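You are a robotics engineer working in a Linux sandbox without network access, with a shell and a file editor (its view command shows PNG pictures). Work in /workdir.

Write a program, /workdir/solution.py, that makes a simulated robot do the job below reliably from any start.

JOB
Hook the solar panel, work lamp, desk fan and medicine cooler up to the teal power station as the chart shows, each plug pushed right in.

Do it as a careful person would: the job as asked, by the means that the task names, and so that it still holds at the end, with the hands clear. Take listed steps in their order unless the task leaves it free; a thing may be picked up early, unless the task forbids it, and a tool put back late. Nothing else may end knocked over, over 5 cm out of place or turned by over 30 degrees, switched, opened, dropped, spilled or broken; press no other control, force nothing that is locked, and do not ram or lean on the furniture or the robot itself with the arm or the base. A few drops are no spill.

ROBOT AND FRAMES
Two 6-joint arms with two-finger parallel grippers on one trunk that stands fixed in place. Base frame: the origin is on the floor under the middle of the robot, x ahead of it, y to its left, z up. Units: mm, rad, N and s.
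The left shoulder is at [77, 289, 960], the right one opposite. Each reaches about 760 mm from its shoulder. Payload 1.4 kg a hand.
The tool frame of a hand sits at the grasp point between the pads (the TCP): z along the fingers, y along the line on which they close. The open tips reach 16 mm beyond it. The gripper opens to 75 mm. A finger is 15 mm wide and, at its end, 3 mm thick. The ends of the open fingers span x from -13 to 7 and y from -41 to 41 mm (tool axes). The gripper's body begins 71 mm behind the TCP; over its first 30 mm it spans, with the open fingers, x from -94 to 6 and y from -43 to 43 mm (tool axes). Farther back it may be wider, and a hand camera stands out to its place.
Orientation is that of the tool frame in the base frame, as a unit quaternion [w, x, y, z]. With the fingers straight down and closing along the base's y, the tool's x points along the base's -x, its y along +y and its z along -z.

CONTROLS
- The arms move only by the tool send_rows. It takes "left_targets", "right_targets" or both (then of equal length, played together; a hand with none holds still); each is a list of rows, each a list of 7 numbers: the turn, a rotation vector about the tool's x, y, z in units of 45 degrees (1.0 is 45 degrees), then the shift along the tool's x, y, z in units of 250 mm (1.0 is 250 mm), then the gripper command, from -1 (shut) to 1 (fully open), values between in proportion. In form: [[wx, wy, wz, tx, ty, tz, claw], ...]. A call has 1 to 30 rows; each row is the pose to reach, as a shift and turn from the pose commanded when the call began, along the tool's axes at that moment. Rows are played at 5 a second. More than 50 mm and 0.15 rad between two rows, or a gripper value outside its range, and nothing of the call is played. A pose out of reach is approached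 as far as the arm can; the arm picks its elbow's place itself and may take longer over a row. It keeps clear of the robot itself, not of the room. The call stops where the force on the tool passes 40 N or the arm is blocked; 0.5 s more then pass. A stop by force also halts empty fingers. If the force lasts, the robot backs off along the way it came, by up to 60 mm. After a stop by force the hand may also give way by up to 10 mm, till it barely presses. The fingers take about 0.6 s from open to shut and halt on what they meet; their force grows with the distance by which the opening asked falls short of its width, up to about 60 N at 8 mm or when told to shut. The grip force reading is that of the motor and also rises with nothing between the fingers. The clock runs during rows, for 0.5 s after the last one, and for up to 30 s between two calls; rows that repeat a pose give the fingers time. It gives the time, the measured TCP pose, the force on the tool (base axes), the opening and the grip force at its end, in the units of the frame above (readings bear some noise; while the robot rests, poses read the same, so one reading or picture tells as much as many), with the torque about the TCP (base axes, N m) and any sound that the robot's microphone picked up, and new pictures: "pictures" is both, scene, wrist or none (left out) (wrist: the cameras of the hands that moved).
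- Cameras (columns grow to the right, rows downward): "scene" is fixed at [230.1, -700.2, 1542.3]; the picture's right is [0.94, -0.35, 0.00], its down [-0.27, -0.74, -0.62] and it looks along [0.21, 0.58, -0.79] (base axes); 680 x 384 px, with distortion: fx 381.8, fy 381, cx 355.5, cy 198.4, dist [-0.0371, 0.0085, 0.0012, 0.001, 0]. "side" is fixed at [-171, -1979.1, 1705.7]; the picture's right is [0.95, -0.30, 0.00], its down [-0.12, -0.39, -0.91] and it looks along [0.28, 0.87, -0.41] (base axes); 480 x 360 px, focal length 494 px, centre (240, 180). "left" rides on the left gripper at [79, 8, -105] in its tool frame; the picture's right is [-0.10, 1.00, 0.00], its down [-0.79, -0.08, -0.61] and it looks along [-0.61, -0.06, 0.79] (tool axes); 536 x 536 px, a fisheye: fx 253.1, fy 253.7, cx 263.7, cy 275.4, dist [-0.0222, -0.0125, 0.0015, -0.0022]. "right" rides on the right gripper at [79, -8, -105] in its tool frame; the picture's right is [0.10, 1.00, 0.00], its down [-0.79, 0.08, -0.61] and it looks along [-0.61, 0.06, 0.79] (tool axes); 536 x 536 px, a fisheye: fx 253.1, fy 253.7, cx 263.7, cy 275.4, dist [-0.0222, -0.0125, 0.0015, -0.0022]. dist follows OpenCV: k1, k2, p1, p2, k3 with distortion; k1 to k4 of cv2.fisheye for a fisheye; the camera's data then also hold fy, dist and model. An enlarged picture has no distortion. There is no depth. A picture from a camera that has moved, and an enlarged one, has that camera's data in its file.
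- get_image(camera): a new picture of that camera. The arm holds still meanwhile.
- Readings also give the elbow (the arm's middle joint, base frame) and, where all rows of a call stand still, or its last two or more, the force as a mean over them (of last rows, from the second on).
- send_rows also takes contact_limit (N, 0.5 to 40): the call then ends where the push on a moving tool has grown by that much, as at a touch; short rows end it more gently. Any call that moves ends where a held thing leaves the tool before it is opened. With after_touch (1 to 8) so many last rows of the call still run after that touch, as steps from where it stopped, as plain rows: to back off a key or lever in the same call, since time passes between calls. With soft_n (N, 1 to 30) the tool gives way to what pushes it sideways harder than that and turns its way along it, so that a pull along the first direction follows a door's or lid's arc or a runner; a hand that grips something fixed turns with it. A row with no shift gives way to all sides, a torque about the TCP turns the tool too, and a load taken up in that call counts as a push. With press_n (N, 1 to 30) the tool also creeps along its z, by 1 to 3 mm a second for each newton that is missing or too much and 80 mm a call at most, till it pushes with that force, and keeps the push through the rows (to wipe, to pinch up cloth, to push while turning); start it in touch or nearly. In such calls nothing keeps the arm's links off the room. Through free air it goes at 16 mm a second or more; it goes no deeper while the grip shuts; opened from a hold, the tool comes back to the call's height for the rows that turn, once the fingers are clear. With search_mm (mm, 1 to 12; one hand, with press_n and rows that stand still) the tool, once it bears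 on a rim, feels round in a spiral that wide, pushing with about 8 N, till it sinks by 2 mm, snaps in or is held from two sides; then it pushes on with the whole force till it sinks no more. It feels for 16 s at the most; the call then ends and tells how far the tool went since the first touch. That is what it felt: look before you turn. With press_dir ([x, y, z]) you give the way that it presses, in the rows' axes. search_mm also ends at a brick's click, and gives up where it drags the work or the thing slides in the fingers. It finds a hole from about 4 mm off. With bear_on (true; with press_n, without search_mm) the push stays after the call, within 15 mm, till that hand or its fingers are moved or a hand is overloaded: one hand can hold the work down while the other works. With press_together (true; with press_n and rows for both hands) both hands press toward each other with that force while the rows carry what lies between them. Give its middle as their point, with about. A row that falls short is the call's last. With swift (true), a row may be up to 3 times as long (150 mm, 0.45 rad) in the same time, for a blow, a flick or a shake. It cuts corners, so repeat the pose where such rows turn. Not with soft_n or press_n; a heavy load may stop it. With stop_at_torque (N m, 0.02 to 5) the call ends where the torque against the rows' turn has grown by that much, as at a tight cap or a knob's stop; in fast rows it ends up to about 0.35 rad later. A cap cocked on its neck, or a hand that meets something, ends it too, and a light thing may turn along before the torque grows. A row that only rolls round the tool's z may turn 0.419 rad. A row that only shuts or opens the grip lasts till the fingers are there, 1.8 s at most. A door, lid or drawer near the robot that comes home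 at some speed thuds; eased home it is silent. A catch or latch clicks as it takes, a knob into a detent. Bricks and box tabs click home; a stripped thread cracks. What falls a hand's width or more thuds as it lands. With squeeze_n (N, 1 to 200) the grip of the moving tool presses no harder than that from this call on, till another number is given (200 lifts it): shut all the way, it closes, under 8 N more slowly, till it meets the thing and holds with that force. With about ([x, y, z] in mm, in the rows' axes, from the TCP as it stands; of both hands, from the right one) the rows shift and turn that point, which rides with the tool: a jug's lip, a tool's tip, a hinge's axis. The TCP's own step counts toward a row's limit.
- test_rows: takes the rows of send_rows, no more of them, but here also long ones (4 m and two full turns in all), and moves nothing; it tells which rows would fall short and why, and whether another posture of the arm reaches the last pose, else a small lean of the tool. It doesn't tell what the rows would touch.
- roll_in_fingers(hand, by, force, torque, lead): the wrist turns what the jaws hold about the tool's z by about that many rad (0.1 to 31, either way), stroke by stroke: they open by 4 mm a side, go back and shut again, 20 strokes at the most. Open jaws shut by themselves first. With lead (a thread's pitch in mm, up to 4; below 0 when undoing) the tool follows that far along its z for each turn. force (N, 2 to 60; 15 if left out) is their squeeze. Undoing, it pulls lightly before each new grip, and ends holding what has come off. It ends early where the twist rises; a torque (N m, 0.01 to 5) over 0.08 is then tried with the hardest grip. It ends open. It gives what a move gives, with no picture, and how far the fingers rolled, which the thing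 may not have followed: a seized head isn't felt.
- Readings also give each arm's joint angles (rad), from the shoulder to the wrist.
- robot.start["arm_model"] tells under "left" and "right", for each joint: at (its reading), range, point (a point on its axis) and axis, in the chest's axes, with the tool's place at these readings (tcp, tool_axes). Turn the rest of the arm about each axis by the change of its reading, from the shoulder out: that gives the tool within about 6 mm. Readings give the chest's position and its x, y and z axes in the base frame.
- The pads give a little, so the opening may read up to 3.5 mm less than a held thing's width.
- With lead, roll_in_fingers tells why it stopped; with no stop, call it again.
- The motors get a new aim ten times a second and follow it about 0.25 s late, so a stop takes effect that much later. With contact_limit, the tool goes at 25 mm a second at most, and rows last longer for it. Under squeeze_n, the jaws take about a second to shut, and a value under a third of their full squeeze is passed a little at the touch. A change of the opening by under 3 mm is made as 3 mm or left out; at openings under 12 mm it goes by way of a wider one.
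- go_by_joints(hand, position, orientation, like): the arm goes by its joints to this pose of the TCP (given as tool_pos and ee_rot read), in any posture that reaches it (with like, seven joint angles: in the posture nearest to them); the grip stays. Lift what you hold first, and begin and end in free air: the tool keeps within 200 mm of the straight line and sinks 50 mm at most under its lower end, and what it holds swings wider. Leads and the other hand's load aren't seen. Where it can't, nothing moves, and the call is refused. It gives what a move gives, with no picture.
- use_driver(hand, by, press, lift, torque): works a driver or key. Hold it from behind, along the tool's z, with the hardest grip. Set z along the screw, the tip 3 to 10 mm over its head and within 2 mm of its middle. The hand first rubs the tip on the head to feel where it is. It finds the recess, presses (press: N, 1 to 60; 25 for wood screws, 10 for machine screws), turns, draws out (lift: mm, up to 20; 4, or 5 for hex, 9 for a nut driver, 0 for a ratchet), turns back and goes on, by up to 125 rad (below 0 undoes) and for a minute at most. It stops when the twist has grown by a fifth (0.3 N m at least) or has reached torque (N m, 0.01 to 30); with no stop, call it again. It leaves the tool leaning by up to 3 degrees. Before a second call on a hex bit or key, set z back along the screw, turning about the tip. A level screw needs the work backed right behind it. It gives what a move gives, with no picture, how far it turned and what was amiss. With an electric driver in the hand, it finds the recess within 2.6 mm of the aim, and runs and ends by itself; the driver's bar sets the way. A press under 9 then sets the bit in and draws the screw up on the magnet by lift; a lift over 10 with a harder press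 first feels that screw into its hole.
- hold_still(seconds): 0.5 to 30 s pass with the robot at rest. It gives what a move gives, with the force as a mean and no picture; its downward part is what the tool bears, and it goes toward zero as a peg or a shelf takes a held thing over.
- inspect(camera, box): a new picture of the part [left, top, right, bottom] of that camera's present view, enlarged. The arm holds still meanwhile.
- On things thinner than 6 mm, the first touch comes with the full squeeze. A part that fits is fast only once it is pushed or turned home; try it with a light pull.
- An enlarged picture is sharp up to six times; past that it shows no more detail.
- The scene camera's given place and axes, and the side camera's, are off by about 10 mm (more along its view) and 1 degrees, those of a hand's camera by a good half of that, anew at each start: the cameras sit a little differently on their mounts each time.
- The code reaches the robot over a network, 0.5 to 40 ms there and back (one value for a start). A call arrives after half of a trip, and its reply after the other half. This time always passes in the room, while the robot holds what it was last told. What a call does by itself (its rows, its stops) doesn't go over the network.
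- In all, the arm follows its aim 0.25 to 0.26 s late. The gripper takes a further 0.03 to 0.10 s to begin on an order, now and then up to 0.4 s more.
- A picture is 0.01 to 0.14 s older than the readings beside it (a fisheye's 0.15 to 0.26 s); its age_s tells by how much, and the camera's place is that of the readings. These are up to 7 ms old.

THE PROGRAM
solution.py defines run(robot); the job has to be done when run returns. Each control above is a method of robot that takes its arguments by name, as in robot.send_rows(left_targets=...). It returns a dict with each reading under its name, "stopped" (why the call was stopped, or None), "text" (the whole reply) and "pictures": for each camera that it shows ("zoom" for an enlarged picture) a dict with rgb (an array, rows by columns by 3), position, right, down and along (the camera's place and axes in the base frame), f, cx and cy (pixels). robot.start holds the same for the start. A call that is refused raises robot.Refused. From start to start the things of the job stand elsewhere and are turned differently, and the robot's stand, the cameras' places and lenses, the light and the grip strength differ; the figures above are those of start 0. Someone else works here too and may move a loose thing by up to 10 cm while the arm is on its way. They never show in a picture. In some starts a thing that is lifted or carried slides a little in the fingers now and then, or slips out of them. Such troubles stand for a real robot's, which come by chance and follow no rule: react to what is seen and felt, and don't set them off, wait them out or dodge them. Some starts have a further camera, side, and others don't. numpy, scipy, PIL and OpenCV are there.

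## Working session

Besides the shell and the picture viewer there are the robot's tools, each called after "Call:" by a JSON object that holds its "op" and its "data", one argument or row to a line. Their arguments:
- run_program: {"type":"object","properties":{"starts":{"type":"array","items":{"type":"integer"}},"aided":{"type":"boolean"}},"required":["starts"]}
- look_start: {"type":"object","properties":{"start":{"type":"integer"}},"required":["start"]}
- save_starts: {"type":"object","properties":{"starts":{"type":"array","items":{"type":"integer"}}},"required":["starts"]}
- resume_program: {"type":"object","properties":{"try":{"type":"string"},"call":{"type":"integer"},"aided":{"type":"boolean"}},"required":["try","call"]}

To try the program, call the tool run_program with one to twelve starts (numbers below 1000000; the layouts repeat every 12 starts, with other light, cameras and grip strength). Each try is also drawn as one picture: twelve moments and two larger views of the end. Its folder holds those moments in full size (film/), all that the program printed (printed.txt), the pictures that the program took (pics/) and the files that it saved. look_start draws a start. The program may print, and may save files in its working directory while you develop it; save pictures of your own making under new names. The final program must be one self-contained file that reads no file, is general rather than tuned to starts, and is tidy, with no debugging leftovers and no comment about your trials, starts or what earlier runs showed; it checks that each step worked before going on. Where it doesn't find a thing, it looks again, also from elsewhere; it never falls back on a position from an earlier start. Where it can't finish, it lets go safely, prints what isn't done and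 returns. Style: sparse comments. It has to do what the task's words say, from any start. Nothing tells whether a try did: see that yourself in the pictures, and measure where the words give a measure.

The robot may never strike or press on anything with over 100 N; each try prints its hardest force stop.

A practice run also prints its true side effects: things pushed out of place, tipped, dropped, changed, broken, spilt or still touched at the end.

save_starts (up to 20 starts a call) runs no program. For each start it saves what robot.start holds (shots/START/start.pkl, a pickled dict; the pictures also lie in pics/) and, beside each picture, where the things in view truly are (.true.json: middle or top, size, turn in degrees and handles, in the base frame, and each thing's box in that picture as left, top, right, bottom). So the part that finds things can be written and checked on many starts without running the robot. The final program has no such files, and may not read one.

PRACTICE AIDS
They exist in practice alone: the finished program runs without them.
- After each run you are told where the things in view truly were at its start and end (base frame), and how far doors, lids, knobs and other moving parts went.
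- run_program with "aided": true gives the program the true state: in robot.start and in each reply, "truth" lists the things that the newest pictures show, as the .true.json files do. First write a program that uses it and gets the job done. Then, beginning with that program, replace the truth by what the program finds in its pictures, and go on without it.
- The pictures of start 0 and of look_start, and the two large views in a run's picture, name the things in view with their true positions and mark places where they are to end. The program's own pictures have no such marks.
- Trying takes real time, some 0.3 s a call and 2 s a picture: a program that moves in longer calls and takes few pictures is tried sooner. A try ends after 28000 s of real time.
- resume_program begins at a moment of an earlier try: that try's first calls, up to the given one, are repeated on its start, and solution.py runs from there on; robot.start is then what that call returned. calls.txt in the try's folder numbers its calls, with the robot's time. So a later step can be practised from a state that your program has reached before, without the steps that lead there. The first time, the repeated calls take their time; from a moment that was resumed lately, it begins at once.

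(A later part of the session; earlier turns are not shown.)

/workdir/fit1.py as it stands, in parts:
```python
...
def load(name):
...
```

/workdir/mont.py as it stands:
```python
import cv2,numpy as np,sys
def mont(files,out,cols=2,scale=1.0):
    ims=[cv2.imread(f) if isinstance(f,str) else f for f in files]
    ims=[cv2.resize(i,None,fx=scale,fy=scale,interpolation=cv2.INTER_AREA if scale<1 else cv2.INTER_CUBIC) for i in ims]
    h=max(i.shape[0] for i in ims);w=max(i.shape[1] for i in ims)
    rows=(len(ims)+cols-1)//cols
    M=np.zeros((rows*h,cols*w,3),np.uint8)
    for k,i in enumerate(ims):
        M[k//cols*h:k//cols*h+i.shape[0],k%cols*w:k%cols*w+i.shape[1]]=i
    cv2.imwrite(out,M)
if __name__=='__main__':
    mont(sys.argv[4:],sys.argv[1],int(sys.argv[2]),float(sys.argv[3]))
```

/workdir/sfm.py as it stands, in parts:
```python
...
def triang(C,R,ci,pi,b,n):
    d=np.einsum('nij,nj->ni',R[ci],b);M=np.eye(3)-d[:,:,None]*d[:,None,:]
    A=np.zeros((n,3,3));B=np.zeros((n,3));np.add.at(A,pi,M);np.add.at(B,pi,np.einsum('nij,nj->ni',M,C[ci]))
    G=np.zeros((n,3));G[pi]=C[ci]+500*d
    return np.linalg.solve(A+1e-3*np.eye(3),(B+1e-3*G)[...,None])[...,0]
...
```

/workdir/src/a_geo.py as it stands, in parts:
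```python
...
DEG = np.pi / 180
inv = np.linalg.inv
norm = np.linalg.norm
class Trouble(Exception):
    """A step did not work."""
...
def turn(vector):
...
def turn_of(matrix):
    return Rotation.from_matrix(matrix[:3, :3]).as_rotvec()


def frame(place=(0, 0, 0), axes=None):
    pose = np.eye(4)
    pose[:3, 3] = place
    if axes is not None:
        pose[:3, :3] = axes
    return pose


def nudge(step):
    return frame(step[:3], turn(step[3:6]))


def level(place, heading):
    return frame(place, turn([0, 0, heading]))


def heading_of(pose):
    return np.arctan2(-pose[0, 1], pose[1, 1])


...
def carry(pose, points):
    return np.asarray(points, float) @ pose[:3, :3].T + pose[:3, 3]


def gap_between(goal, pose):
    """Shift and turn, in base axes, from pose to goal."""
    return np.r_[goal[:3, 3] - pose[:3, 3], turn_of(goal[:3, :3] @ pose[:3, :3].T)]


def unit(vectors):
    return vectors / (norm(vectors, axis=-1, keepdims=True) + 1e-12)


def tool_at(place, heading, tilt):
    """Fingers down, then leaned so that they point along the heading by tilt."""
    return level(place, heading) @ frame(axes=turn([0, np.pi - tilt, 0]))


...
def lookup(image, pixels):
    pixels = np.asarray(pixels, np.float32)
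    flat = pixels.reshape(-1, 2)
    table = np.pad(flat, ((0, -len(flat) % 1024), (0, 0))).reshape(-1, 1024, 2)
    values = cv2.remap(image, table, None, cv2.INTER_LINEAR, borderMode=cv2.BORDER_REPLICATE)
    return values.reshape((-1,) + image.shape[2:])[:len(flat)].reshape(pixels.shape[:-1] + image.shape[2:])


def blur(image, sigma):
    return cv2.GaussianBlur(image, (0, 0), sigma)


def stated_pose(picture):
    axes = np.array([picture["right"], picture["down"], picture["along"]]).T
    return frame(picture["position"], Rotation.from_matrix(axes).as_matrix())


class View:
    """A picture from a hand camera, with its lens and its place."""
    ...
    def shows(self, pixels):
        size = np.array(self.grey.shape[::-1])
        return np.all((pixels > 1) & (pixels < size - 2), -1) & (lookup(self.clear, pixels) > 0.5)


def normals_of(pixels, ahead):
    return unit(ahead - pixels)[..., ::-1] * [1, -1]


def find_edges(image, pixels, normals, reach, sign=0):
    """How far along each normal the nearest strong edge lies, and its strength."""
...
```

View /workdir/v/a.png

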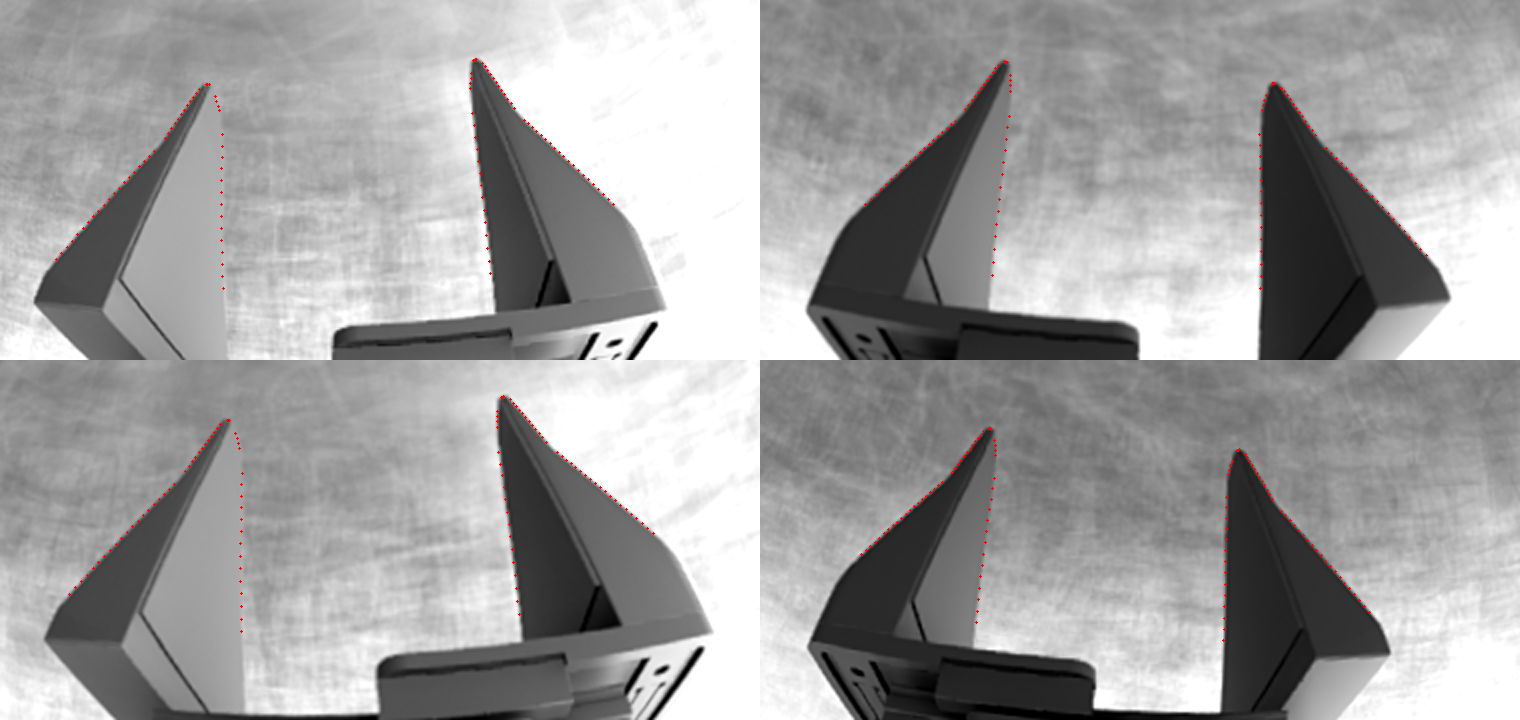

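```bash
cd /workdir; cat > src/b_arm.py <<'E'
# ---------------------------------------------------------------- arms

JOINTS = [0, 1, 3, 4, 5, 6]
LINK_KG = [1.3, 0.9, 0.46, 0.35, 0.8]
SAG = np.array([0.03, 0.03, 0.03, 0.28, 0.33, 0.3]) * DEG  # per N m
BACKLASH = 0.15 * DEG
STIFFNESS = np.array([80, 80, 80, 10, 10, 10.0])  # N m per rad
STICTION = np.array([4, 11, 9, 8, 7, 6]) / 1000  # rad of command that a joint ignores
OPEN = 75.0


class Arm:
    """One arm. Its aim and readings are the motors' view; pose and goals are where the hand truly is."""

    def __init__(self, robot, side):
        self.robot, self.side = robot, side
        self.sign = 1 if side == "left" else -1
        start = robot.start
        model = start["arm_model"][side]
        chest = np.array(start["chest position"], float)
        self.home = np.array(model["at"])[JOINTS]
        self.limits = np.array(model["range"])[JOINTS]
        self.pivots = np.array(model["point"])[JOINTS] + chest
        self.axes = unit(np.array(model["axis"])[JOINTS])
        self.home_pose = frame(model["tcp"] + chest, Rotation.from_matrix(np.array(model["tool_axes"]).T).as_matrix())
        self.stated_mount = inv(self.home_pose) @ stated_pose(start["pictures"][side])
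        self.mount = self.stated_mount.copy()
        self.offsets = np.zeros(6)
        self.joints = self.home.copy()
        self.base_link = self.home[0]
        self.aim = self.home_pose.copy()
        self.opening = OPEN
        self.reply = start

    def chain(self, joints):
        """The tool's pose, and a point on and the direction of each joint's axis."""
        axes, place = np.eye(3), np.zeros(3)
        pivots, ways = [], []
        for pivot, axis, angle in zip(self.pivots, self.axes, joints - self.home):
            pivots.append(axes @ pivot + place)
            ways.append(axes @ axis)
            axes = axes @ turn(axis * angle)
            place = pivots[-1] - axes @ pivot
        return frame(place, axes) @ self.home_pose, np.array(pivots), np.array(ways)

    def forward(self, joints):
        return self.chain(joints)[0]

    def jacobian(self, joints, point):
        _, pivots, ways = self.chain(joints)
        return np.vstack([np.cross(ways, point - pivots).T, ways.T])

    def solve(self, goal, joints=None):
        if joints is None:
            out = goal[:2, 3] - self.pivots[0, :2]
            bearing = np.arctan2(out[1], out[0])
            joints = np.array([-self.sign * bearing, 0.6, 1.6, 0.6, 1.57, -self.sign * (bearing - heading_of(goal))])
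        weight = np.r_[1, 1, 1, 200, 200, 200]
        for _ in range(30):
            pose, pivots, ways = self.chain(joints)
            miss = gap_between(goal, pose) * weight
            if norm(miss) < 0.005:
                break
            slopes = np.vstack([np.cross(ways, pose[:3, 3] - pivots).T, 200 * ways.T])
            step = np.linalg.solve(slopes.T @ slopes + 10 * np.eye(6), slopes.T @ miss)
            joints = joints + step * min(1, 0.4 / (np.abs(step).max() + 1e-12))
        return joints

    def room(self, goal):
        """How far (rad) the joints are from their ends at this pose; below 0 it is out of reach."""
        joints = self.solve(goal)
        if norm(self.forward(joints)[:3, 3] - goal[:3, 3]) > 0.5:
            return -1.0
        joints = joints - self.offsets
        return min(np.min(joints - self.limits[:, 0]), np.min(self.limits[:, 1] - joints), joints[2] - 0.45)

    def droop(self, joints):
        """How far the links lie from the motors' readings."""
        pose, pivots, ways = self.chain(joints + self.offsets)
        centres = np.vstack([(pivots[1:4] + pivots[2:5]) / 2, pivots[5], carry(pose, [-44, 0, -110])])
        weights = np.outer(LINK_KG, [0, 0, -9.81e-3])
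        torque = np.array([0] + [np.cross(centres[i - 1:] - pivots[i], weights[i - 1:]).sum(0) @ ways[i]
                                 for i in range(1, 6)])
        return self.offsets + SAG * torque + BACKLASH * np.tanh(torque / 0.1)

    def link_angles(self):
        angles = self.joints + self.droop(self.joints)
        angles[0] += self.base_link - self.joints[0]
        return angles

    def motor_angles(self, goal):
        links = self.solve(goal)
        return links - self.droop(links - self.offsets)

    @property
    def pose(self):
        return self.forward(self.link_angles())

    @property
    def gap(self):
        return self.reply[self.side + "_finger_gap"]

    @property
    def force(self):
        return np.array(self.reply.get(self.side + "_mean force", self.reply[self.side + "_ft_force"]))

    def read(self, axes=None):
        """Blend the readings into joint angles; a picture's axes are the finest of them."""
        angles = np.array(self.reply[self.side + "_joint angles"])[JOINTS]
        noise = np.r_[[0.1] * 3, [1e-3 if axes is None else 3e-4] * 3]
        if axes is None:
            axes = Rotation.from_quat(np.roll(self.reply[self.side + "_ee_rot"], -1)).as_matrix()
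        pose = frame(self.reply[self.side + "_tool_pos"], axes)
        slopes = self.jacobian(angles, pose[:3, 3]) / noise[:, None]
        miss = gap_between(pose, self.forward(angles)) / noise
        self.joints = angles + np.linalg.solve(slopes.T @ slopes + np.eye(6) / 6e-4 ** 2, slopes.T @ miss)
        self.base_link = np.clip(self.base_link, self.joints[0] - BACKLASH, self.joints[0] + BACKLASH)

    def play(self, aims, **options):
        """Send the motors through these poses. Returns why the arm was stopped, or None."""
        while aims:
            batch, aims = aims[:30], aims[30:]
            steps = [inv(self.aim) @ aim for aim in batch]
            claw = 2 * self.opening / OPEN - 1
            rows = [np.r_[turn_of(s) / (45 * DEG), s[:3, 3] / 250, claw].tolist() for s in steps]
            self.reply = self.robot.send_rows(**{self.side + "_targets": rows}, **options)
            self.read()
            if self.reply["stopped"]:
                self.aim = self.forward(self.joints)
                return self.reply["stopped"]
            self.aim = batch[-1]
        return None

    def wait(self, rows):
        return self.play([self.aim] * rows)

    def go(self, *goals, step=30.0, settle=0, **options):
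        """Move through free air."""
        for attempt in range(3):
            aims = [self.aim]
            for goal in goals:
                aims += between(aims[-1], self.forward(self.motor_angles(goal)), step / (1 + attempt))
            stop = self.play(aims[1:] + aims[-1:] * settle, **options)
            if not stop:
                return
            here = self.pose[:3, 3]
            ends = [goal[:3, 3] for goal in goals]
            detours = [norm(here - a) + norm(here - b) - norm(a - b) for a, b in zip([aims[0][:3, 3]] + ends, ends)]
            goals = goals[int(np.argmin(detours)):]
        raise Trouble(f"the {self.side} arm was {stop}")

    def view_of(self, picture):
        self.read(stated_pose(picture)[:3, :3] @ self.stated_mount[:3, :3].T)
        view = View(picture, self.pose @ self.mount)
        view.links = self.link_angles()
        self.hide_hand(view, self.gap)
        return view

    def look(self):
        return self.view_of(self.robot.get_image(camera=self.side)["pictures"][self.side])

    def zoom(self, point, size):
        """An enlarged picture, size mm wide, round a point."""
        lens = View(self.robot.start["pictures"][self.side], self.pose @ self.mount)
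        last = min(lens.grey.shape) - 1
        half = np.clip(lens.focal[0] * size / 2 / norm(point - lens.pose[:3, 3]), 20, 150)
        middle = np.clip(lens.pixels(point), half, last - half)
        box = [int(round(v)) for v in np.r_[middle - half, middle + half]]
        return self.view_of(self.robot.inspect(camera=self.side, box=box)["pictures"]["zoom"])

    def hide_hand(self, view, gap):
        view.clear[:] = 1
        if view.bend is not None:
            view.clear[:] = 0
            cv2.circle(view.clear, tuple(int(v) for v in view.centre), int(0.487 * len(view.clear)), 1, -1)
        tip = [(8, 0, 16), (8, 3.5, 16), (-9, 0, 16), (-9, 3.5, 16), (9, 7, -15), (9, 0, -15), (-28, 0, -15)]
        root = [(9, 7, -14), (9, 0, -14), (-28, 0, -14), (9, 24, -50), (9, 24, -68), (9, 0, -68), (-60, 0, -54)]
        parts = [(np.array(p) + [0, gap / 2, 0]) * [1, side, 1] for p in (tip, root) for side in (1, -1)]
        parts.append([(x, y, z) for y in np.linspace(-60, 60, 7) for x, z in ((10, -62), (10, -96), (-94, -55))])
        parts.append([(-20, y, z) for y in (-34, 34) for z in (-90, -170)])
        for part in parts:
            outline = np.clip(view.pixels(part, self.mount), -9000, 9000).astype(np.int32)
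            cv2.fillConvexPoly(view.clear, cv2.convexHull(outline), 0)


def between(first, last, step):
    """Poses from first (left out) to last; the heading never swings round the back."""
    headings = heading_of(first), heading_of(last)
    leans = [turn([0, 0, -h]) @ pose[:3, :3] for h, pose in zip(headings, (first, last))]
    swing, lean, shift = headings[1] - headings[0], turn_of(leans[1] @ leans[0].T), last[:3, 3] - first[:3, 3]
    count = int(np.ceil(max(norm(shift), 280 * np.hypot(swing, norm(lean)), 1e-3) / step))
    return [level(first[:3, 3] + shift * s, headings[0] + swing * s) @ frame(axes=turn(lean * s) @ leans[0])
            for s in np.arange(1, count + 1) / count]


E
cat > src/c_calib.py <<'E'
# ---------------------------------------------------------------- self-calibration

# The left hand's round of looks (x, y, z, heading, tilt); the right hand's is its mirror image.
TOUR = [(345, 10, 940, -5, 0), (345, 180, 930, 0, -5), (345, 340, 930, 0, 0), (370, 360, 860, -20, 35),
        (380, 230, 850, 0, 38), (375, 100, 850, 15, 35), (365, -20, 860, -25, 32), (330, 40, 850, -75, 25),
        (330, 240, 840, -65, 25), (340, 260, 835, -5, 12), (340, 330, 850, 55, 25), (400, 260, 1010, 10, 15)]
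FINGER_OUTLINE = np.array([[7.6, 60.25, -54.2], [7.4, 43.8, -15], [6.55, 39.5, 13.1], [5.1, 37.5, 14.1],
                           [-7.9, 37.5, 13.8], [-38.2, 37.5, -31.9]])
RAIL_FINGER_ROOT = [7.7, 57.05, -47.75]
MOUNT_SPREAD = np.r_[[9.0] * 3, [0.6 * DEG] * 3]


def skew(v):
    out = np.zeros(v.shape + (3,))
    out[..., 2, 1], out[..., 0, 2], out[..., 1, 0] = v[..., 0], v[..., 1], v[..., 2]
    return out - np.swapaxes(out, -1, -2)


def fit_fingers(arm, views):
    """Place the camera on the hand by the fingers, the only sharp thing in the mean of many pictures."""
    points, ways = [], []
    for side, outline in ((-arm.sign, FINGER_OUTLINE), (arm.sign, np.vstack([RAIL_FINGER_ROOT, FINGER_OUTLINE[1:]]))):
        for a, b, count, trim in zip(outline, outline[1:], (20, 12, 3, 4, 14), (0.06, 0.1, 0.35, 0.3, 0.08)):
            points.append((a + (b - a) * np.linspace(trim, 1 - trim, count)[:, None]) * [1, side, 1])
            ways.append(np.tile(unit(b - a) * [side, 1, side], (count, 1)))
    points, ways = np.vstack(points), np.vstack(ways)
    lens, mean = views[0], np.mean([view.grey for view in views], 0)

    def outline_at(step):
        mount = arm.stated_mount @ nudge(step)
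        pixels = lens.pixels(points, mount)
        return pixels, normals_of(pixels, lens.pixels(points + ways, mount))

    def contrast(step):
        pixels, normals = outline_at(step)
        return np.tanh((lookup(soft, pixels - 2.5 * normals) - lookup(soft, pixels + 2.5 * normals)) / 25).sum()

    soft, sharp = blur(mean, 1.5), blur(mean, 0.7)
    grid = np.mgrid[-20:21:2, -20:21:2, -33:34:3].reshape(3, -1).T
    step = max((np.r_[shift, 0.0, 0, 0] for shift in grid), key=contrast)
    for reach in (5, 3, 2):
        pixels, normals = outline_at(step)
        offsets, strength = find_edges(sharp, pixels, normals, reach, -1)
        edges, trust = pixels + normals * offsets[:, None], np.clip(strength / 10, 0, 1) / 0.6
        fit = least_squares(lambda x: np.r_[((outline_at(x)[0] - edges) * normals).sum(1) * trust, x / MOUNT_SPREAD],
                            step, loss="soft_l1", x_scale=MOUNT_SPREAD)
        step = fit.x
    if np.mean((np.abs(offsets) < 1) & (strength > 4)) < 0.5:
        raise Trouble(f"the {arm.side} fingers were not found in their camera")
    arm.mount = arm.stated_mount @ nudge(step)
    return fit.jac.T @ fit.jac


def match_features(views):
    """All features' rays and picture numbers, and the pairs of features that look alike."""
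    sift = cv2.SIFT_create(contrastThreshold=0.012, enable_precise_upscale=True)
    rays, codes = [], []
    for view in views:
        mask = cv2.erode(view.clear, np.ones((11, 11))).astype(np.uint8)
        keys, code = sift.detectAndCompute(view.grey.astype(np.uint8), mask)
        small = np.array([key.size < 12 for key in keys])
        rays.append(view.rays(np.array([key.pt for key in keys])[small]))
        codes.append(np.sqrt(code / code.sum(1, keepdims=True))[small])
    first = np.cumsum([0] + [len(r) for r in rays])
    pairs = []
    for i in range(len(views)):
        for j in range(i):
            likeness = codes[i] @ codes[j].T
            best = likeness.argmax(1)
            second, top = np.partition(likeness, -2, axis=1)[:, -2:].T
            sure = np.nonzero((1 - top < 0.55 * (1 - second)) & (likeness.argmax(0)[best] == np.arange(len(best))))[0]
            pairs.append(np.c_[sure + first[i], best[sure] + first[j]])
    return np.vstack(rays), np.repeat(np.arange(len(views)), np.diff(first)), np.vstack(pairs)


def intersect(origins, ways, owner):
    """For each owner, the point nearest to its rays."""
    across = np.eye(3) - ways[:, :, None] * ways[:, None, :]
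    left, right = np.zeros((owner.max() + 1, 3, 3)), np.zeros((owner.max() + 1, 3))
    np.add.at(left, owner, across + 2e-4 * np.eye(3))
    np.add.at(right, owner, np.einsum("nij,nj->ni", across, origins) + 2e-4 * (origins + 400 * ways))
    return np.linalg.solve(left, right[..., None])[..., 0]


class Bundle:
    """Finds the joint offsets and camera mounts under which the pictures agree with each other."""

    def __init__(self, arms, shots, mount_information):
        self.arms, self.shots = arms, shots
        self.x = np.zeros(24 + 6 * len(shots))
        blocks = [block for info in mount_information for block in (np.eye(6) / (3 * DEG) ** 2, info)]
        slack = np.diag(1 / (np.array([0.08, 0.03, 0.03, 0.07, 0.07, 0.1]) * DEG) ** 2)
        self.prior = sparse.block_diag(blocks + [slack] * len(shots)).toarray()

    def cameras(self):
        """Each picture's pose, and how these change with the unknowns."""
        poses, slopes = [], np.zeros((6 * len(self.shots), len(self.x)))
        for i, (arm, view) in enumerate(self.shots):
            a, s, rows = 12 * self.arms.index(arm), 24 + 6 * i, slopes[6 * i:6 * i + 6]
            links = view.links + self.x[a:a + 6] + self.x[s:s + 6]
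            pose = arm.forward(links) @ arm.mount @ nudge(self.x[a + 6:a + 12])
            rows[:, a:a + 6] = rows[:, s:s + 6] = arm.jacobian(links, pose[:3, 3])
            rows[:3, a + 6:a + 9] = rows[3:, a + 9:a + 12] = pose[:3, :3]
            poses.append(pose)
        return np.array(poses), slopes

    def adjust(self, rays, shot, track, scales):
        """Robust Gauss-Newton steps with the points eliminated. Returns each ray's miss in rad."""
        points, count, rows = None, track.max() + 1, np.arange(len(rays) + 1)
        for scale in scales:
            poses, slopes = self.cameras()
            origins, ways = poses[shot, :3, 3], np.einsum("nij,nj->ni", poses[shot, :3, :3], rays)
            if points is None:
                points = intersect(origins, ways, track)
            distance = np.maximum(norm(points[track] - origins, axis=1), 20)
            toward = unit(points[track] - origins)
            misses = norm(toward - ways, axis=1)
            weight = (1 / np.hypot(scale, misses))[:, None, None]
            by_point = (np.eye(3) - toward[:, :, None] * toward[:, None, :]) / distance[:, None, None] * weight
            by_pose = np.concatenate([-by_point, skew(ways) * weight], 2)
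            residual = ((toward - ways) * weight[:, 0]).ravel()
            blocks = np.zeros((count, 3, 3))
            np.add.at(blocks, track, by_point.transpose(0, 2, 1) @ by_point)
            blocks += np.eye(3) * (1e-5 * np.trace(blocks, axis1=1, axis2=2) + 1e-9)[:, None, None]
            spread = sparse.bsr_matrix((inv(blocks), np.arange(count), np.arange(count + 1)))
            a = sparse.bsr_matrix((by_pose, shot, rows), shape=(3 * len(rays), 6 * len(poses)))
            b = sparse.bsr_matrix((by_point, track, rows), shape=(3 * len(rays), 3 * count))
            mixed, pull = (a.T @ b).tocsr(), b.T @ residual
            normal = slopes.T @ (a.T @ a - mixed @ spread @ mixed.T).toarray() @ slopes + self.prior
            step = -np.linalg.solve(normal, slopes.T @ (a.T @ residual - mixed @ (spread @ pull)) + self.prior @ self.x)
            self.x += step
            moves = -(spread @ (pull + mixed.T @ (slopes @ step))).reshape(-1, 3)
            points += unit(moves) * np.minimum(norm(moves, axis=1, keepdims=True), 100)
        self.points = points
        return misses


def calibrate(arms, shots):
    """Correct both arms from the pictures of the tour, and give these their true places."""
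    information = [fit_fingers(arm, [view for owner, view in shots if owner is arm]) for arm in arms]
    for arm, view in shots:
        arm.hide_hand(view, OPEN)
    rays, shot, pairs = match_features([view for _, view in shots])
    bundle = Bundle(arms, shots, information)
    used = pairs.ravel()
    misses = bundle.adjust(rays[used], shot[used], np.arange(len(used)) // 2, np.geomspace(0.04, 0.001, 14))
    pairs = pairs[misses.reshape(-1, 2).max(1) < 0.002]
    links = sparse.coo_matrix((np.ones(len(pairs)), pairs.T), shape=(len(rays),) * 2)
    used = np.unique(pairs)
    track = np.unique(connected_components(links, directed=False)[1][used], return_inverse=True)[1]
    misses = bundle.adjust(rays[used], shot[used], track, np.geomspace(0.003, 0.001, 7))
    if np.sum(misses < 0.002) < 30 * len(shots):
        raise Trouble("the hand cameras' pictures do not agree")
    for (_, view), pose in zip(shots, bundle.cameras()[0]):
        view.pose = pose
    for arm, found in zip(arms, bundle.x[:24].reshape(2, 12)):
        arm.offsets = arm.offsets + found[:6]
        arm.mount = arm.mount @ nudge(found[6:])
    log('calib', len(pairs), np.median(misses) * 253, [(a.offsets / DEG, a.mount[:3, 3], f[6:9]) for a, f in zip(arms, bundle.x[:24].reshape(2, 12))])
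    return bundle.points[np.bincount(track, misses < 0.002) >= 3]


def park(arm):
    arm.go(tool_at((330, arm.sign * 380, 990), arm.sign * 10 * DEG, 10 * DEG))


def tour(arm):
    shots = []
    for x, y, z, heading, tilt in TOUR:
        arm.go(tool_at((x, arm.sign * y, z), arm.sign * heading * DEG, tilt * DEG), settle=3)
        shots.append((arm, arm.look()))
    park(arm)
    return shots


E
cat > dev.py <<'E'
import pickle, time, os, traceback
np.set_printoptions(precision=2, suppress=True, linewidth=250)
_LOG = [None]; _T = [0.0, 0]
def log(*a):
    a = [round(float(v), 2) if isinstance(v, (float, np.floating)) else v for v in a]
    print(f'[{_T[1]} {_T[0]:.0f}s]', *a, file=_LOG[0], flush=True)
class Spy:
    def __init__(s, robot):
        s._r = robot; s.start = robot.start; s.Refused = robot.Refused; _LOG[0] = open('log.txt', 'w'); s.truth = robot.start.get('truth')
    def __getattr__(s, name):
        if name.startswith('_'): raise AttributeError(name)
        def f(**kw):
            r = getattr(s._r, name)(**kw); _T[1] += 1; _T[0] = r.get('time_s', _T[0])
            if r.get('truth'): s.truth = r['truth']
            odd = [l for l in r['text'].split('\n') if not l.startswith(('left_', 'right_', 'time_s', 'chest', 'left joints', 'right joints', 'stops so')) and 'times; it has' not in l and l.strip()]
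            if odd and name != 'get_image': log('REPLY', name, odd)
            return r
        return f
def pack(v):
    d = dict(v.__dict__); d['rgb'] = cv2.imencode('.png', v.rgb.astype(np.uint8))[1]; d['clear'] = cv2.imencode('.png', v.clear.astype(np.uint8))[1]; del d['grey']; return d
def unpack(d):
    v = View.__new__(View); v.__dict__.update(d); v.rgb = cv2.imdecode(d['rgb'], 1).astype(np.float32); v.clear = cv2.imdecode(d['clear'], 0).astype(np.float32); v.grey = v.rgb.mean(2); return v
def keep(tag, view=None, **kw):
    if _LOG[0] is None: return
    with open('keep.pkl', 'ab') as f: pickle.dump(dict(tag=tag, call=_T[1], view=pack(view) if view is not None else None, **kw), f)
def kept(run, tag=None):
    out = []
    with open(f'/workdir/runs/{run}/keep.pkl', 'rb') as f:
        while True:
            try: d = pickle.load(f)
            except EOFError: return out
            if tag is None or d['tag'] == tag:
                if d['view'] is not None: d['view'] = unpack(d['view'])
                out.append(d)
class Fake:
    def __init__(s, start): s.start = start
E
cat > lib.py <<'E'
import glob
for _f in sorted(glob.glob('/workdir/src/*.py'))+['/workdir/dev.py']: exec(compile(open(_f).read(),_f,'exec'))
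from mont import mont
E
cat src/a_geo.py src/b_arm.py src/c_calib.py dev.py > solution.py; cat >> solution.py <<'E'
def run(robot):
    robot=Spy(robot);arms=[Arm(robot,s) for s in('left','right')];keep('start',start=robot.start)
    park(arms[1]);shots=tour(arms[0])+tour(arms[1])
    for a,v in shots: keep('tour',v,side=a.side)
    t=time.time();calibrate(arms,shots);log('time',time.time()-t)
    for a in arms:
        for y in(330,170,10):
            a.go(tool_at((400,a.sign*y,870),0,38*DEG),settle=3);v=a.look();keep('front',v,side=a.side,truth=robot.truth)
            keep('frontz',a.zoom(np.array([520,a.sign*y,790]),300),side=a.side)
        a.wait(5);keep('conv',a.look())
        for s in(400,200,100): keep('conv',a.zoom(np.array([520,a.sign*y,800]),s))
        park(a)
E
```

```text
(no output)
```

Call:
{"op": "run_program", "data": {
  "starts": [0,1,2],
  "aided": true
}}

```text
start 0: the program ran to its end; ended at 99 s after 81 calls; force stops 0; side effects: none; picture: runs/005_start0/film.png
truly, at the start (base frame, mm): yellow lead middle [366.0, -251.0, 744.0]; yellow round plug middle [376.0, -63.0, 748.0], turned -3.0 degrees; yellow round plug middle [356.0, -440.0, 748.0], turned 177.0 degrees; white lead middle [448.0, -234.0, 744.0]; white slim plug middle [435.0, -47.0, 747.0], turned 4.0 degrees; white wide plug middle [460.0, -423.0, 747.0], turned -176.0 degrees; blue lead middle [433.0, 201.0, 744.0]; blue wide plug middle [418.0, 389.0, 747.0], turned 5.0 degrees; blue slim plug middle [448.0, 14.0, 747.0], turned -176.0 degrees; red lead middle [332.0, 199.0, 744.0]; red round plug middle [331.0, 388.0, 748.0], turned 0.0 degrees; red round plug middle [332.0, 10.0, 748.0], turned -180.0 degrees; work lamp middle [596.0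, 151.0, 814.0], turned -98.0 degrees; teal power station middle [611.0, -28.0, 819.0], turned -91.0 degrees; solar panel middle [631.0, 302.0, 883.0], turned -90.0 degrees; desk fan middle [586.0, -214.0, 827.0], turned -89.0 degrees
truly, at the end (base frame, mm): yellow lead middle [366.0, -251.0, 744.0]; yellow round plug middle [376.0, -63.0, 748.0], turned -3.0 degrees; yellow round plug middle [356.0, -440.0, 748.0], turned 177.0 degrees; white lead middle [448.0, -234.0, 744.0]; white slim plug middle [435.0, -47.0, 747.0], turned 4.0 degrees; white wide plug middle [460.0, -423.0, 747.0], turned -176.0 degrees; blue lead middle [433.0, 201.0, 744.0]; blue wide plug middle [418.0, 389.0, 747.0], turned 5.0 degrees; blue slim plug middle [448.0, 14.0, 747.0], turned -176.0 degrees; red lead middle [332.0, 199.0, 744.0]; red round plug middle [331.0, 388.0, 748.0], turned 0.0 degrees; red round plug middle [332.0, 10.0, 748.0], turned -180.0 degrees; gauze box middle [410.0, -585.0, 759.0], turned 3.0 degrees; solar panel middle [631.0, 302.0, 883.0], turned -90.0 degrees; medicine cooler middle [600.0, -353.0, 804.0], turned -90.0 degrees; penlight box middle [405.0, -665.0, 757.0], turned 1.0 degrees

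start 1: the program ran to its end; ended at 100 s after 81 calls; force stops 0; side effects: none; picture: runs/005_start1/film.png
truly, at the start (base frame, mm): yellow lead middle [350.0, -252.0, 744.0]; yellow round plug middle [351.0, -63.0, 748.0], turned 0.0 degrees; yellow round plug middle [349.0, -441.0, 748.0], turned 180.0 degrees; white lead middle [425.0, -243.0, 744.0]; white slim plug middle [428.0, -56.0, 747.0], turned -1.0 degrees; white wide plug middle [422.0, -432.0, 747.0], turned 179.0 degrees; blue lead middle [421.0, 198.0, 744.0]; blue wide plug middle [418.0, 387.0, 747.0], turned 1.0 degrees; blue slim plug middle [424.0, 11.0, 747.0], turned -179.0 degrees; red lead middle [353.0, 196.0, 744.0]; red round plug middle [355.0, 385.0, 748.0], turned -1.0 degrees; red round plug middle [350.0, 7.0, 748.0], turned 179.0 degrees; teal power station middle [579.0, -30.0, 819.0], turned -90.0 degrees; desk fan middle [592.0, -212.0, 827.0], turned -86.0 degrees; work lamp middle [613.0, 138.0, 814.0], turned -90.0 degrees; medicine cooler middle [598.0, -370.0, 804.0], turned -92.0 degrees
truly, at the end (base frame, mm): yellow lead middle [350.0, -252.0, 744.0]; yellow round plug middle [351.0, -63.0, 748.0], turned 0.0 degrees; yellow round plug middle [349.0, -441.0, 748.0], turned 180.0 degrees; white lead middle [425.0, -243.0, 744.0]; white slim plug middle [428.0, -56.0, 747.0], turned -1.0 degrees; white wide plug middle [422.0, -432.0, 747.0], turned 179.0 degrees; blue lead middle [421.0, 198.0, 744.0]; blue wide plug middle [418.0, 387.0, 747.0], turned 1.0 degrees; blue slim plug middle [424.0, 11.0, 747.0], turned -179.0 degrees; red lead middle [353.0, 196.0, 744.0]; red round plug middle [350.0, 7.0, 748.0], turned 179.0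 degrees; gauze box middle [410.0, -585.0, 759.0], turned 3.0 degrees; medicine cooler middle [598.0, -370.0, 804.0], turned -92.0 degrees; desk fan middle [592.0, -212.0, 827.0], turned -86.0 degrees; solar panel middle [637.0, 301.0, 883.0], turned -93.0 degrees; penlight box middle [405.0, -665.0, 757.0], turned 1.0 degrees

start 2: the program ran to its end; ended at 100 s after 81 calls; force stops 0; side effects: none; picture: runs/005_start2/film.png
truly, at the start (base frame, mm): yellow lead middle [346.0, -223.0, 744.0]; yellow round plug middle [337.0, -34.0, 748.0], turned 3.0 degrees; yellow round plug middle [355.0, -412.0, 748.0], turned -177.0 degrees; white lead middle [462.0, -173.0, 744.0]; white slim plug middle [457.0, 14.0, 747.0], turned 2.0 degrees; white wide plug middle [468.0, -362.0, 747.0], turned -178.0 degrees; blue lead middle [413.0, 206.0, 744.0]; blue wide plug middle [417.0, 395.0, 747.0], turned -1.0 degrees; blue slim plug middle [409.0, 18.0, 747.0], turned 179.0 degrees; red lead middle [393.0, 143.0, 746.0]; red round plug middle [450.0, 317.0, 748.0], turned -7.0 degrees; red round plug middle [402.0, -58.0, 748.0], turned 173.0 degrees; teal power station middle [601.0, -24.0, 819.0], turned -96.0 degrees; desk fan middle [570.0, -210.0, 827.0], turned -90.0 degrees; work lamp middle [621.0, 163.0, 814.0], turned -90.0 degrees; solar panel middle [639.0, 307.0, 883.0], turned -89.0 degrees
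truly, at the end (base frame, mm): yellow lead middle [346.0, -223.0, 744.0]; yellow round plug middle [337.0, -34.0, 748.0], turned 3.0 degrees; yellow round plug middle [355.0, -412.0, 748.0], turned -177.0 degrees; white lead middle [462.0, -173.0, 744.0]; white slim plug middle [457.0, 14.0, 747.0], turned 2.0 degrees; white wide plug middle [468.0, -362.0, 747.0], turned -178.0 degrees; blue lead middle [413.0, 206.0, 744.0]; blue wide plug middle [417.0, 395.0, 747.0], turned -1.0 degrees; blue slim plug middle [409.0, 18.0, 747.0], turned 179.0 degrees; red lead middle [393.0, 143.0, 746.0]; red round plug middle [450.0, 317.0, 748.0], turned -7.0 degrees; red round plug middle [402.0, -58.0, 748.0], turned 173.0 degrees; gauze box middle [410.0, -585.0, 759.0], turned 3.0 degrees; medicine cooler middle [600.0, -353.0, 804.0], turned -90.0 degrees; desk fan middle [570.0, -210.0, 827.0], turned -90.0 degrees; solar panel middle [639.0, 307.0, 883.0], turned -89.0 degrees
```

```bash
cd /workdir; cat runs/005_start*/log.txt | cut -c1-400
```

```text
[51 69s] calib 3816 0.17 [(array([-4.31,  0.25,  0.53,  7.19, -0.91,  1.22]), array([  78.08,   17.39, -105.31]), array([ 2.05, -0.41,  1.23])), (array([ 2.88, -0.55, -0.01, -0.47, -0.7 ,  2.88]), array([  78.25,  -11.48, -108.46]), array([-0.73,  0.4 , -0.74]))]
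[51 69s] time 7.92
[51 70s] calib 4255 0.16 [(array([-0.05,  0.32, -0.22,  2.71, -0.35,  0.24]), array([  71.7 ,    8.08, -107.55]), array([1.25, 0.14, 0.46])), (array([ 0.66,  0.3 , -0.23,  2.18,  1.16, -2.67]), array([  86.75,   -4.14, -117.09]), array([-0.44, -0.2 , -0.11]))]
[51 70s] time 8.15
[51 70s] calib 4457 0.16 [(array([ 0.23,  0.45, -0.12, -1.24,  0.79, -0.08]), array([  88.57,    6.41, -115.64]), array([ 1.24,  0.18, -0.46])), (array([-0.4 ,  0.57, -0.1 , -1.05, -0.93,  1.69]), array([  79.22,   -7.18, -103.31]), array([-0.28, -0.15,  0.2 ]))]
[51 70s] time 6.96
```

```bash
cd /workdir; cat > t1.py <<'E'
from lib import *
for run in('005_start0','005_start1'):
    K=[d['view'] for d in kept(run,'conv')]
    for k in(0,4):
      o=[]
      for a,b in((0,1),(0,2),(0,3),(1,2),(1,3),(2,3)):
        p,z=K[k+a],K[k+b];uv=np.stack(np.meshgrid(np.arange(536.),np.arange(536.)),-1)
        g=lookup(p.grey,p.pixels(z.rays(uv),np.eye(4)));m=z.focal[0]/p.focal[0]
        mask=np.zeros((536,536),np.uint8);mask[30:-30,30:-30]=1
        W=cv2.findTransformECC(g,blur(z.grey,m*.6),np.eye(2,3,dtype=np.float32),cv2.MOTION_AFFINE,(3,100,1e-6),mask,1)[1];o.append(f'{a}{b} m{m:.1f} {W@[268,268,1]-268} {W[0,0]:.4f}')
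      print(o)
ims=[]
for run in('005_start0','005_start1','005_start2'):
    st=kept(run,'start')[0]['start'];arms=[Arm(Fake(st),s) for s in('left','right')]
    shots=[(arms[d['side']=='right'],d['view']) for d in kept(run,'tour')]
    X=calibrate(arms,shots)
    m=(X[:,0]>280)&(X[:,0]<560)&(abs(X[:,1])<480)&(abs(X[:,2]-742)<20);print(m.sum(),np.histogram(X[m,2],np.arange(728,760,2))[0])
    G=np.stack(np.meshgrid(np.arange(640,240,-1.),np.arange(560,-620,-1.),[744],indexing='ij'),-1)[:,:,0]
    acc=0;ws=1e-9
    for i,(a,v) in enumerate(shots):
        if i%12>2: continue
        u=v.pixels(G);d=unit(v.pose[:3,3]-G);w=v.shows(u)*d[...,2]**30;acc=acc+lookup(v.rgb,u)*w[...,None];ws=ws+w
    im=(acc/ws[...,None])[...,::-1].astype(np.uint8).copy()
    for x in X[m]: cv2.circle(im,(int(560-x[1]),int(640-x[0])),1,(0,255,0),-1)
    ims.append(im)
mont(ims,'v/a.png',1)
E
python3 t1.py | cut -c1-330
```

```text
['01 m1.1 [0.2 0.1] 1.0003', '02 m2.4 [0.45 0.21] 1.0005', '03 m5.4 [1.11 0.15] 1.0009', '12 m2.2 [-0.18 -0.23] 0.9999', '13 m4.9 [-0.46 -0.42] 1.0007', '23 m2.2 [-0.08  0.05] 1.0010']
['01 m1.1 [0.27 0.02] 1.0002', '02 m2.4 [0.56 0.24] 1.0002', '03 m5.4 [ 1.41 -0.32] 1.0018', '12 m2.2 [-0.28 -0.05] 0.9998', '13 m4.9 [-0.65 -0.3 ] 1.0008', '23 m2.2 [0.07 0.04] 1.0010']
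['01 m1.1 [0.15 0.06] 0.9998', '02 m2.3 [0.58 0.36] 1.0000', '03 m5.2 [1.11 0.99] 0.9996', '12 m2.2 [-0.09 -0.15] 0.9999', '13 m4.9 [-0.43 -0.48] 1.0006', '23 m2.2 [-0.26 -0.16] 1.0001']
['01 m1.1 [0.27 0.12] 1.0006', '02 m2.6 [0.48 0.45] 1.0002', '03 m5.6 [0.92 0.95] 0.9999', '12 m2.3 [-0.24 -0.15] 0.9998', '13 m5.0 [-0.85 -0.75] 0.9993', '23 m2.2 [-0.29 -0.4 ] 0.9995']
[0 0s] calib 3816 0.17 [(array([-4.31,  0.25,  0.53,  7.19, -0.91,  1.22]), array([  78.08,   17.39, -105.31]), array([ 2.05, -0.41,  1.23])), (array([ 2.88, -0.55, -0.01, -0.47, -0.7 ,  2.88]), array([  78.25,  -11.48, -108.46]), array([-0.73,  0.4 , -0.74]))]
142 [ 0  0  0  0  1  3 16 30 21 13 17 20 10  7  4]
[0 0s] calib 4255 0.16 [(array([-0.05,  0.32, -0.22,  2.71, -0.35,  0.24]), array([  71.7 ,    8.08, -107.55]), array([1.25, 0.14, 0.46])), (array([ 0.66,  0.3 , -0.23,  2.18,  1.16, -2.67]), array([  86.75,   -4.14, -117.09]), array([-0.44, -0.2 , -0.11]))]
167 [ 0  1  0  5 20 38 31  6 16 22 16  6  6  0  0]
[0 0s] calib 4457 0.16 [(array([ 0.23,  0.45, -0.12, -1.24,  0.79, -0.08]), array([  88.57,    6.41, -115.64]), array([ 1.24,  0.18, -0.46])), (array([-0.4 ,  0.57, -0.1 , -1.05, -0.93,  1.69]), array([  79.22,   -7.18, -103.31]), array([-0.28, -0.15,  0.2 ]))]
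148 [ 0  5  9 20 37 12 17 15 18  9  4  1  0  0  0]
```

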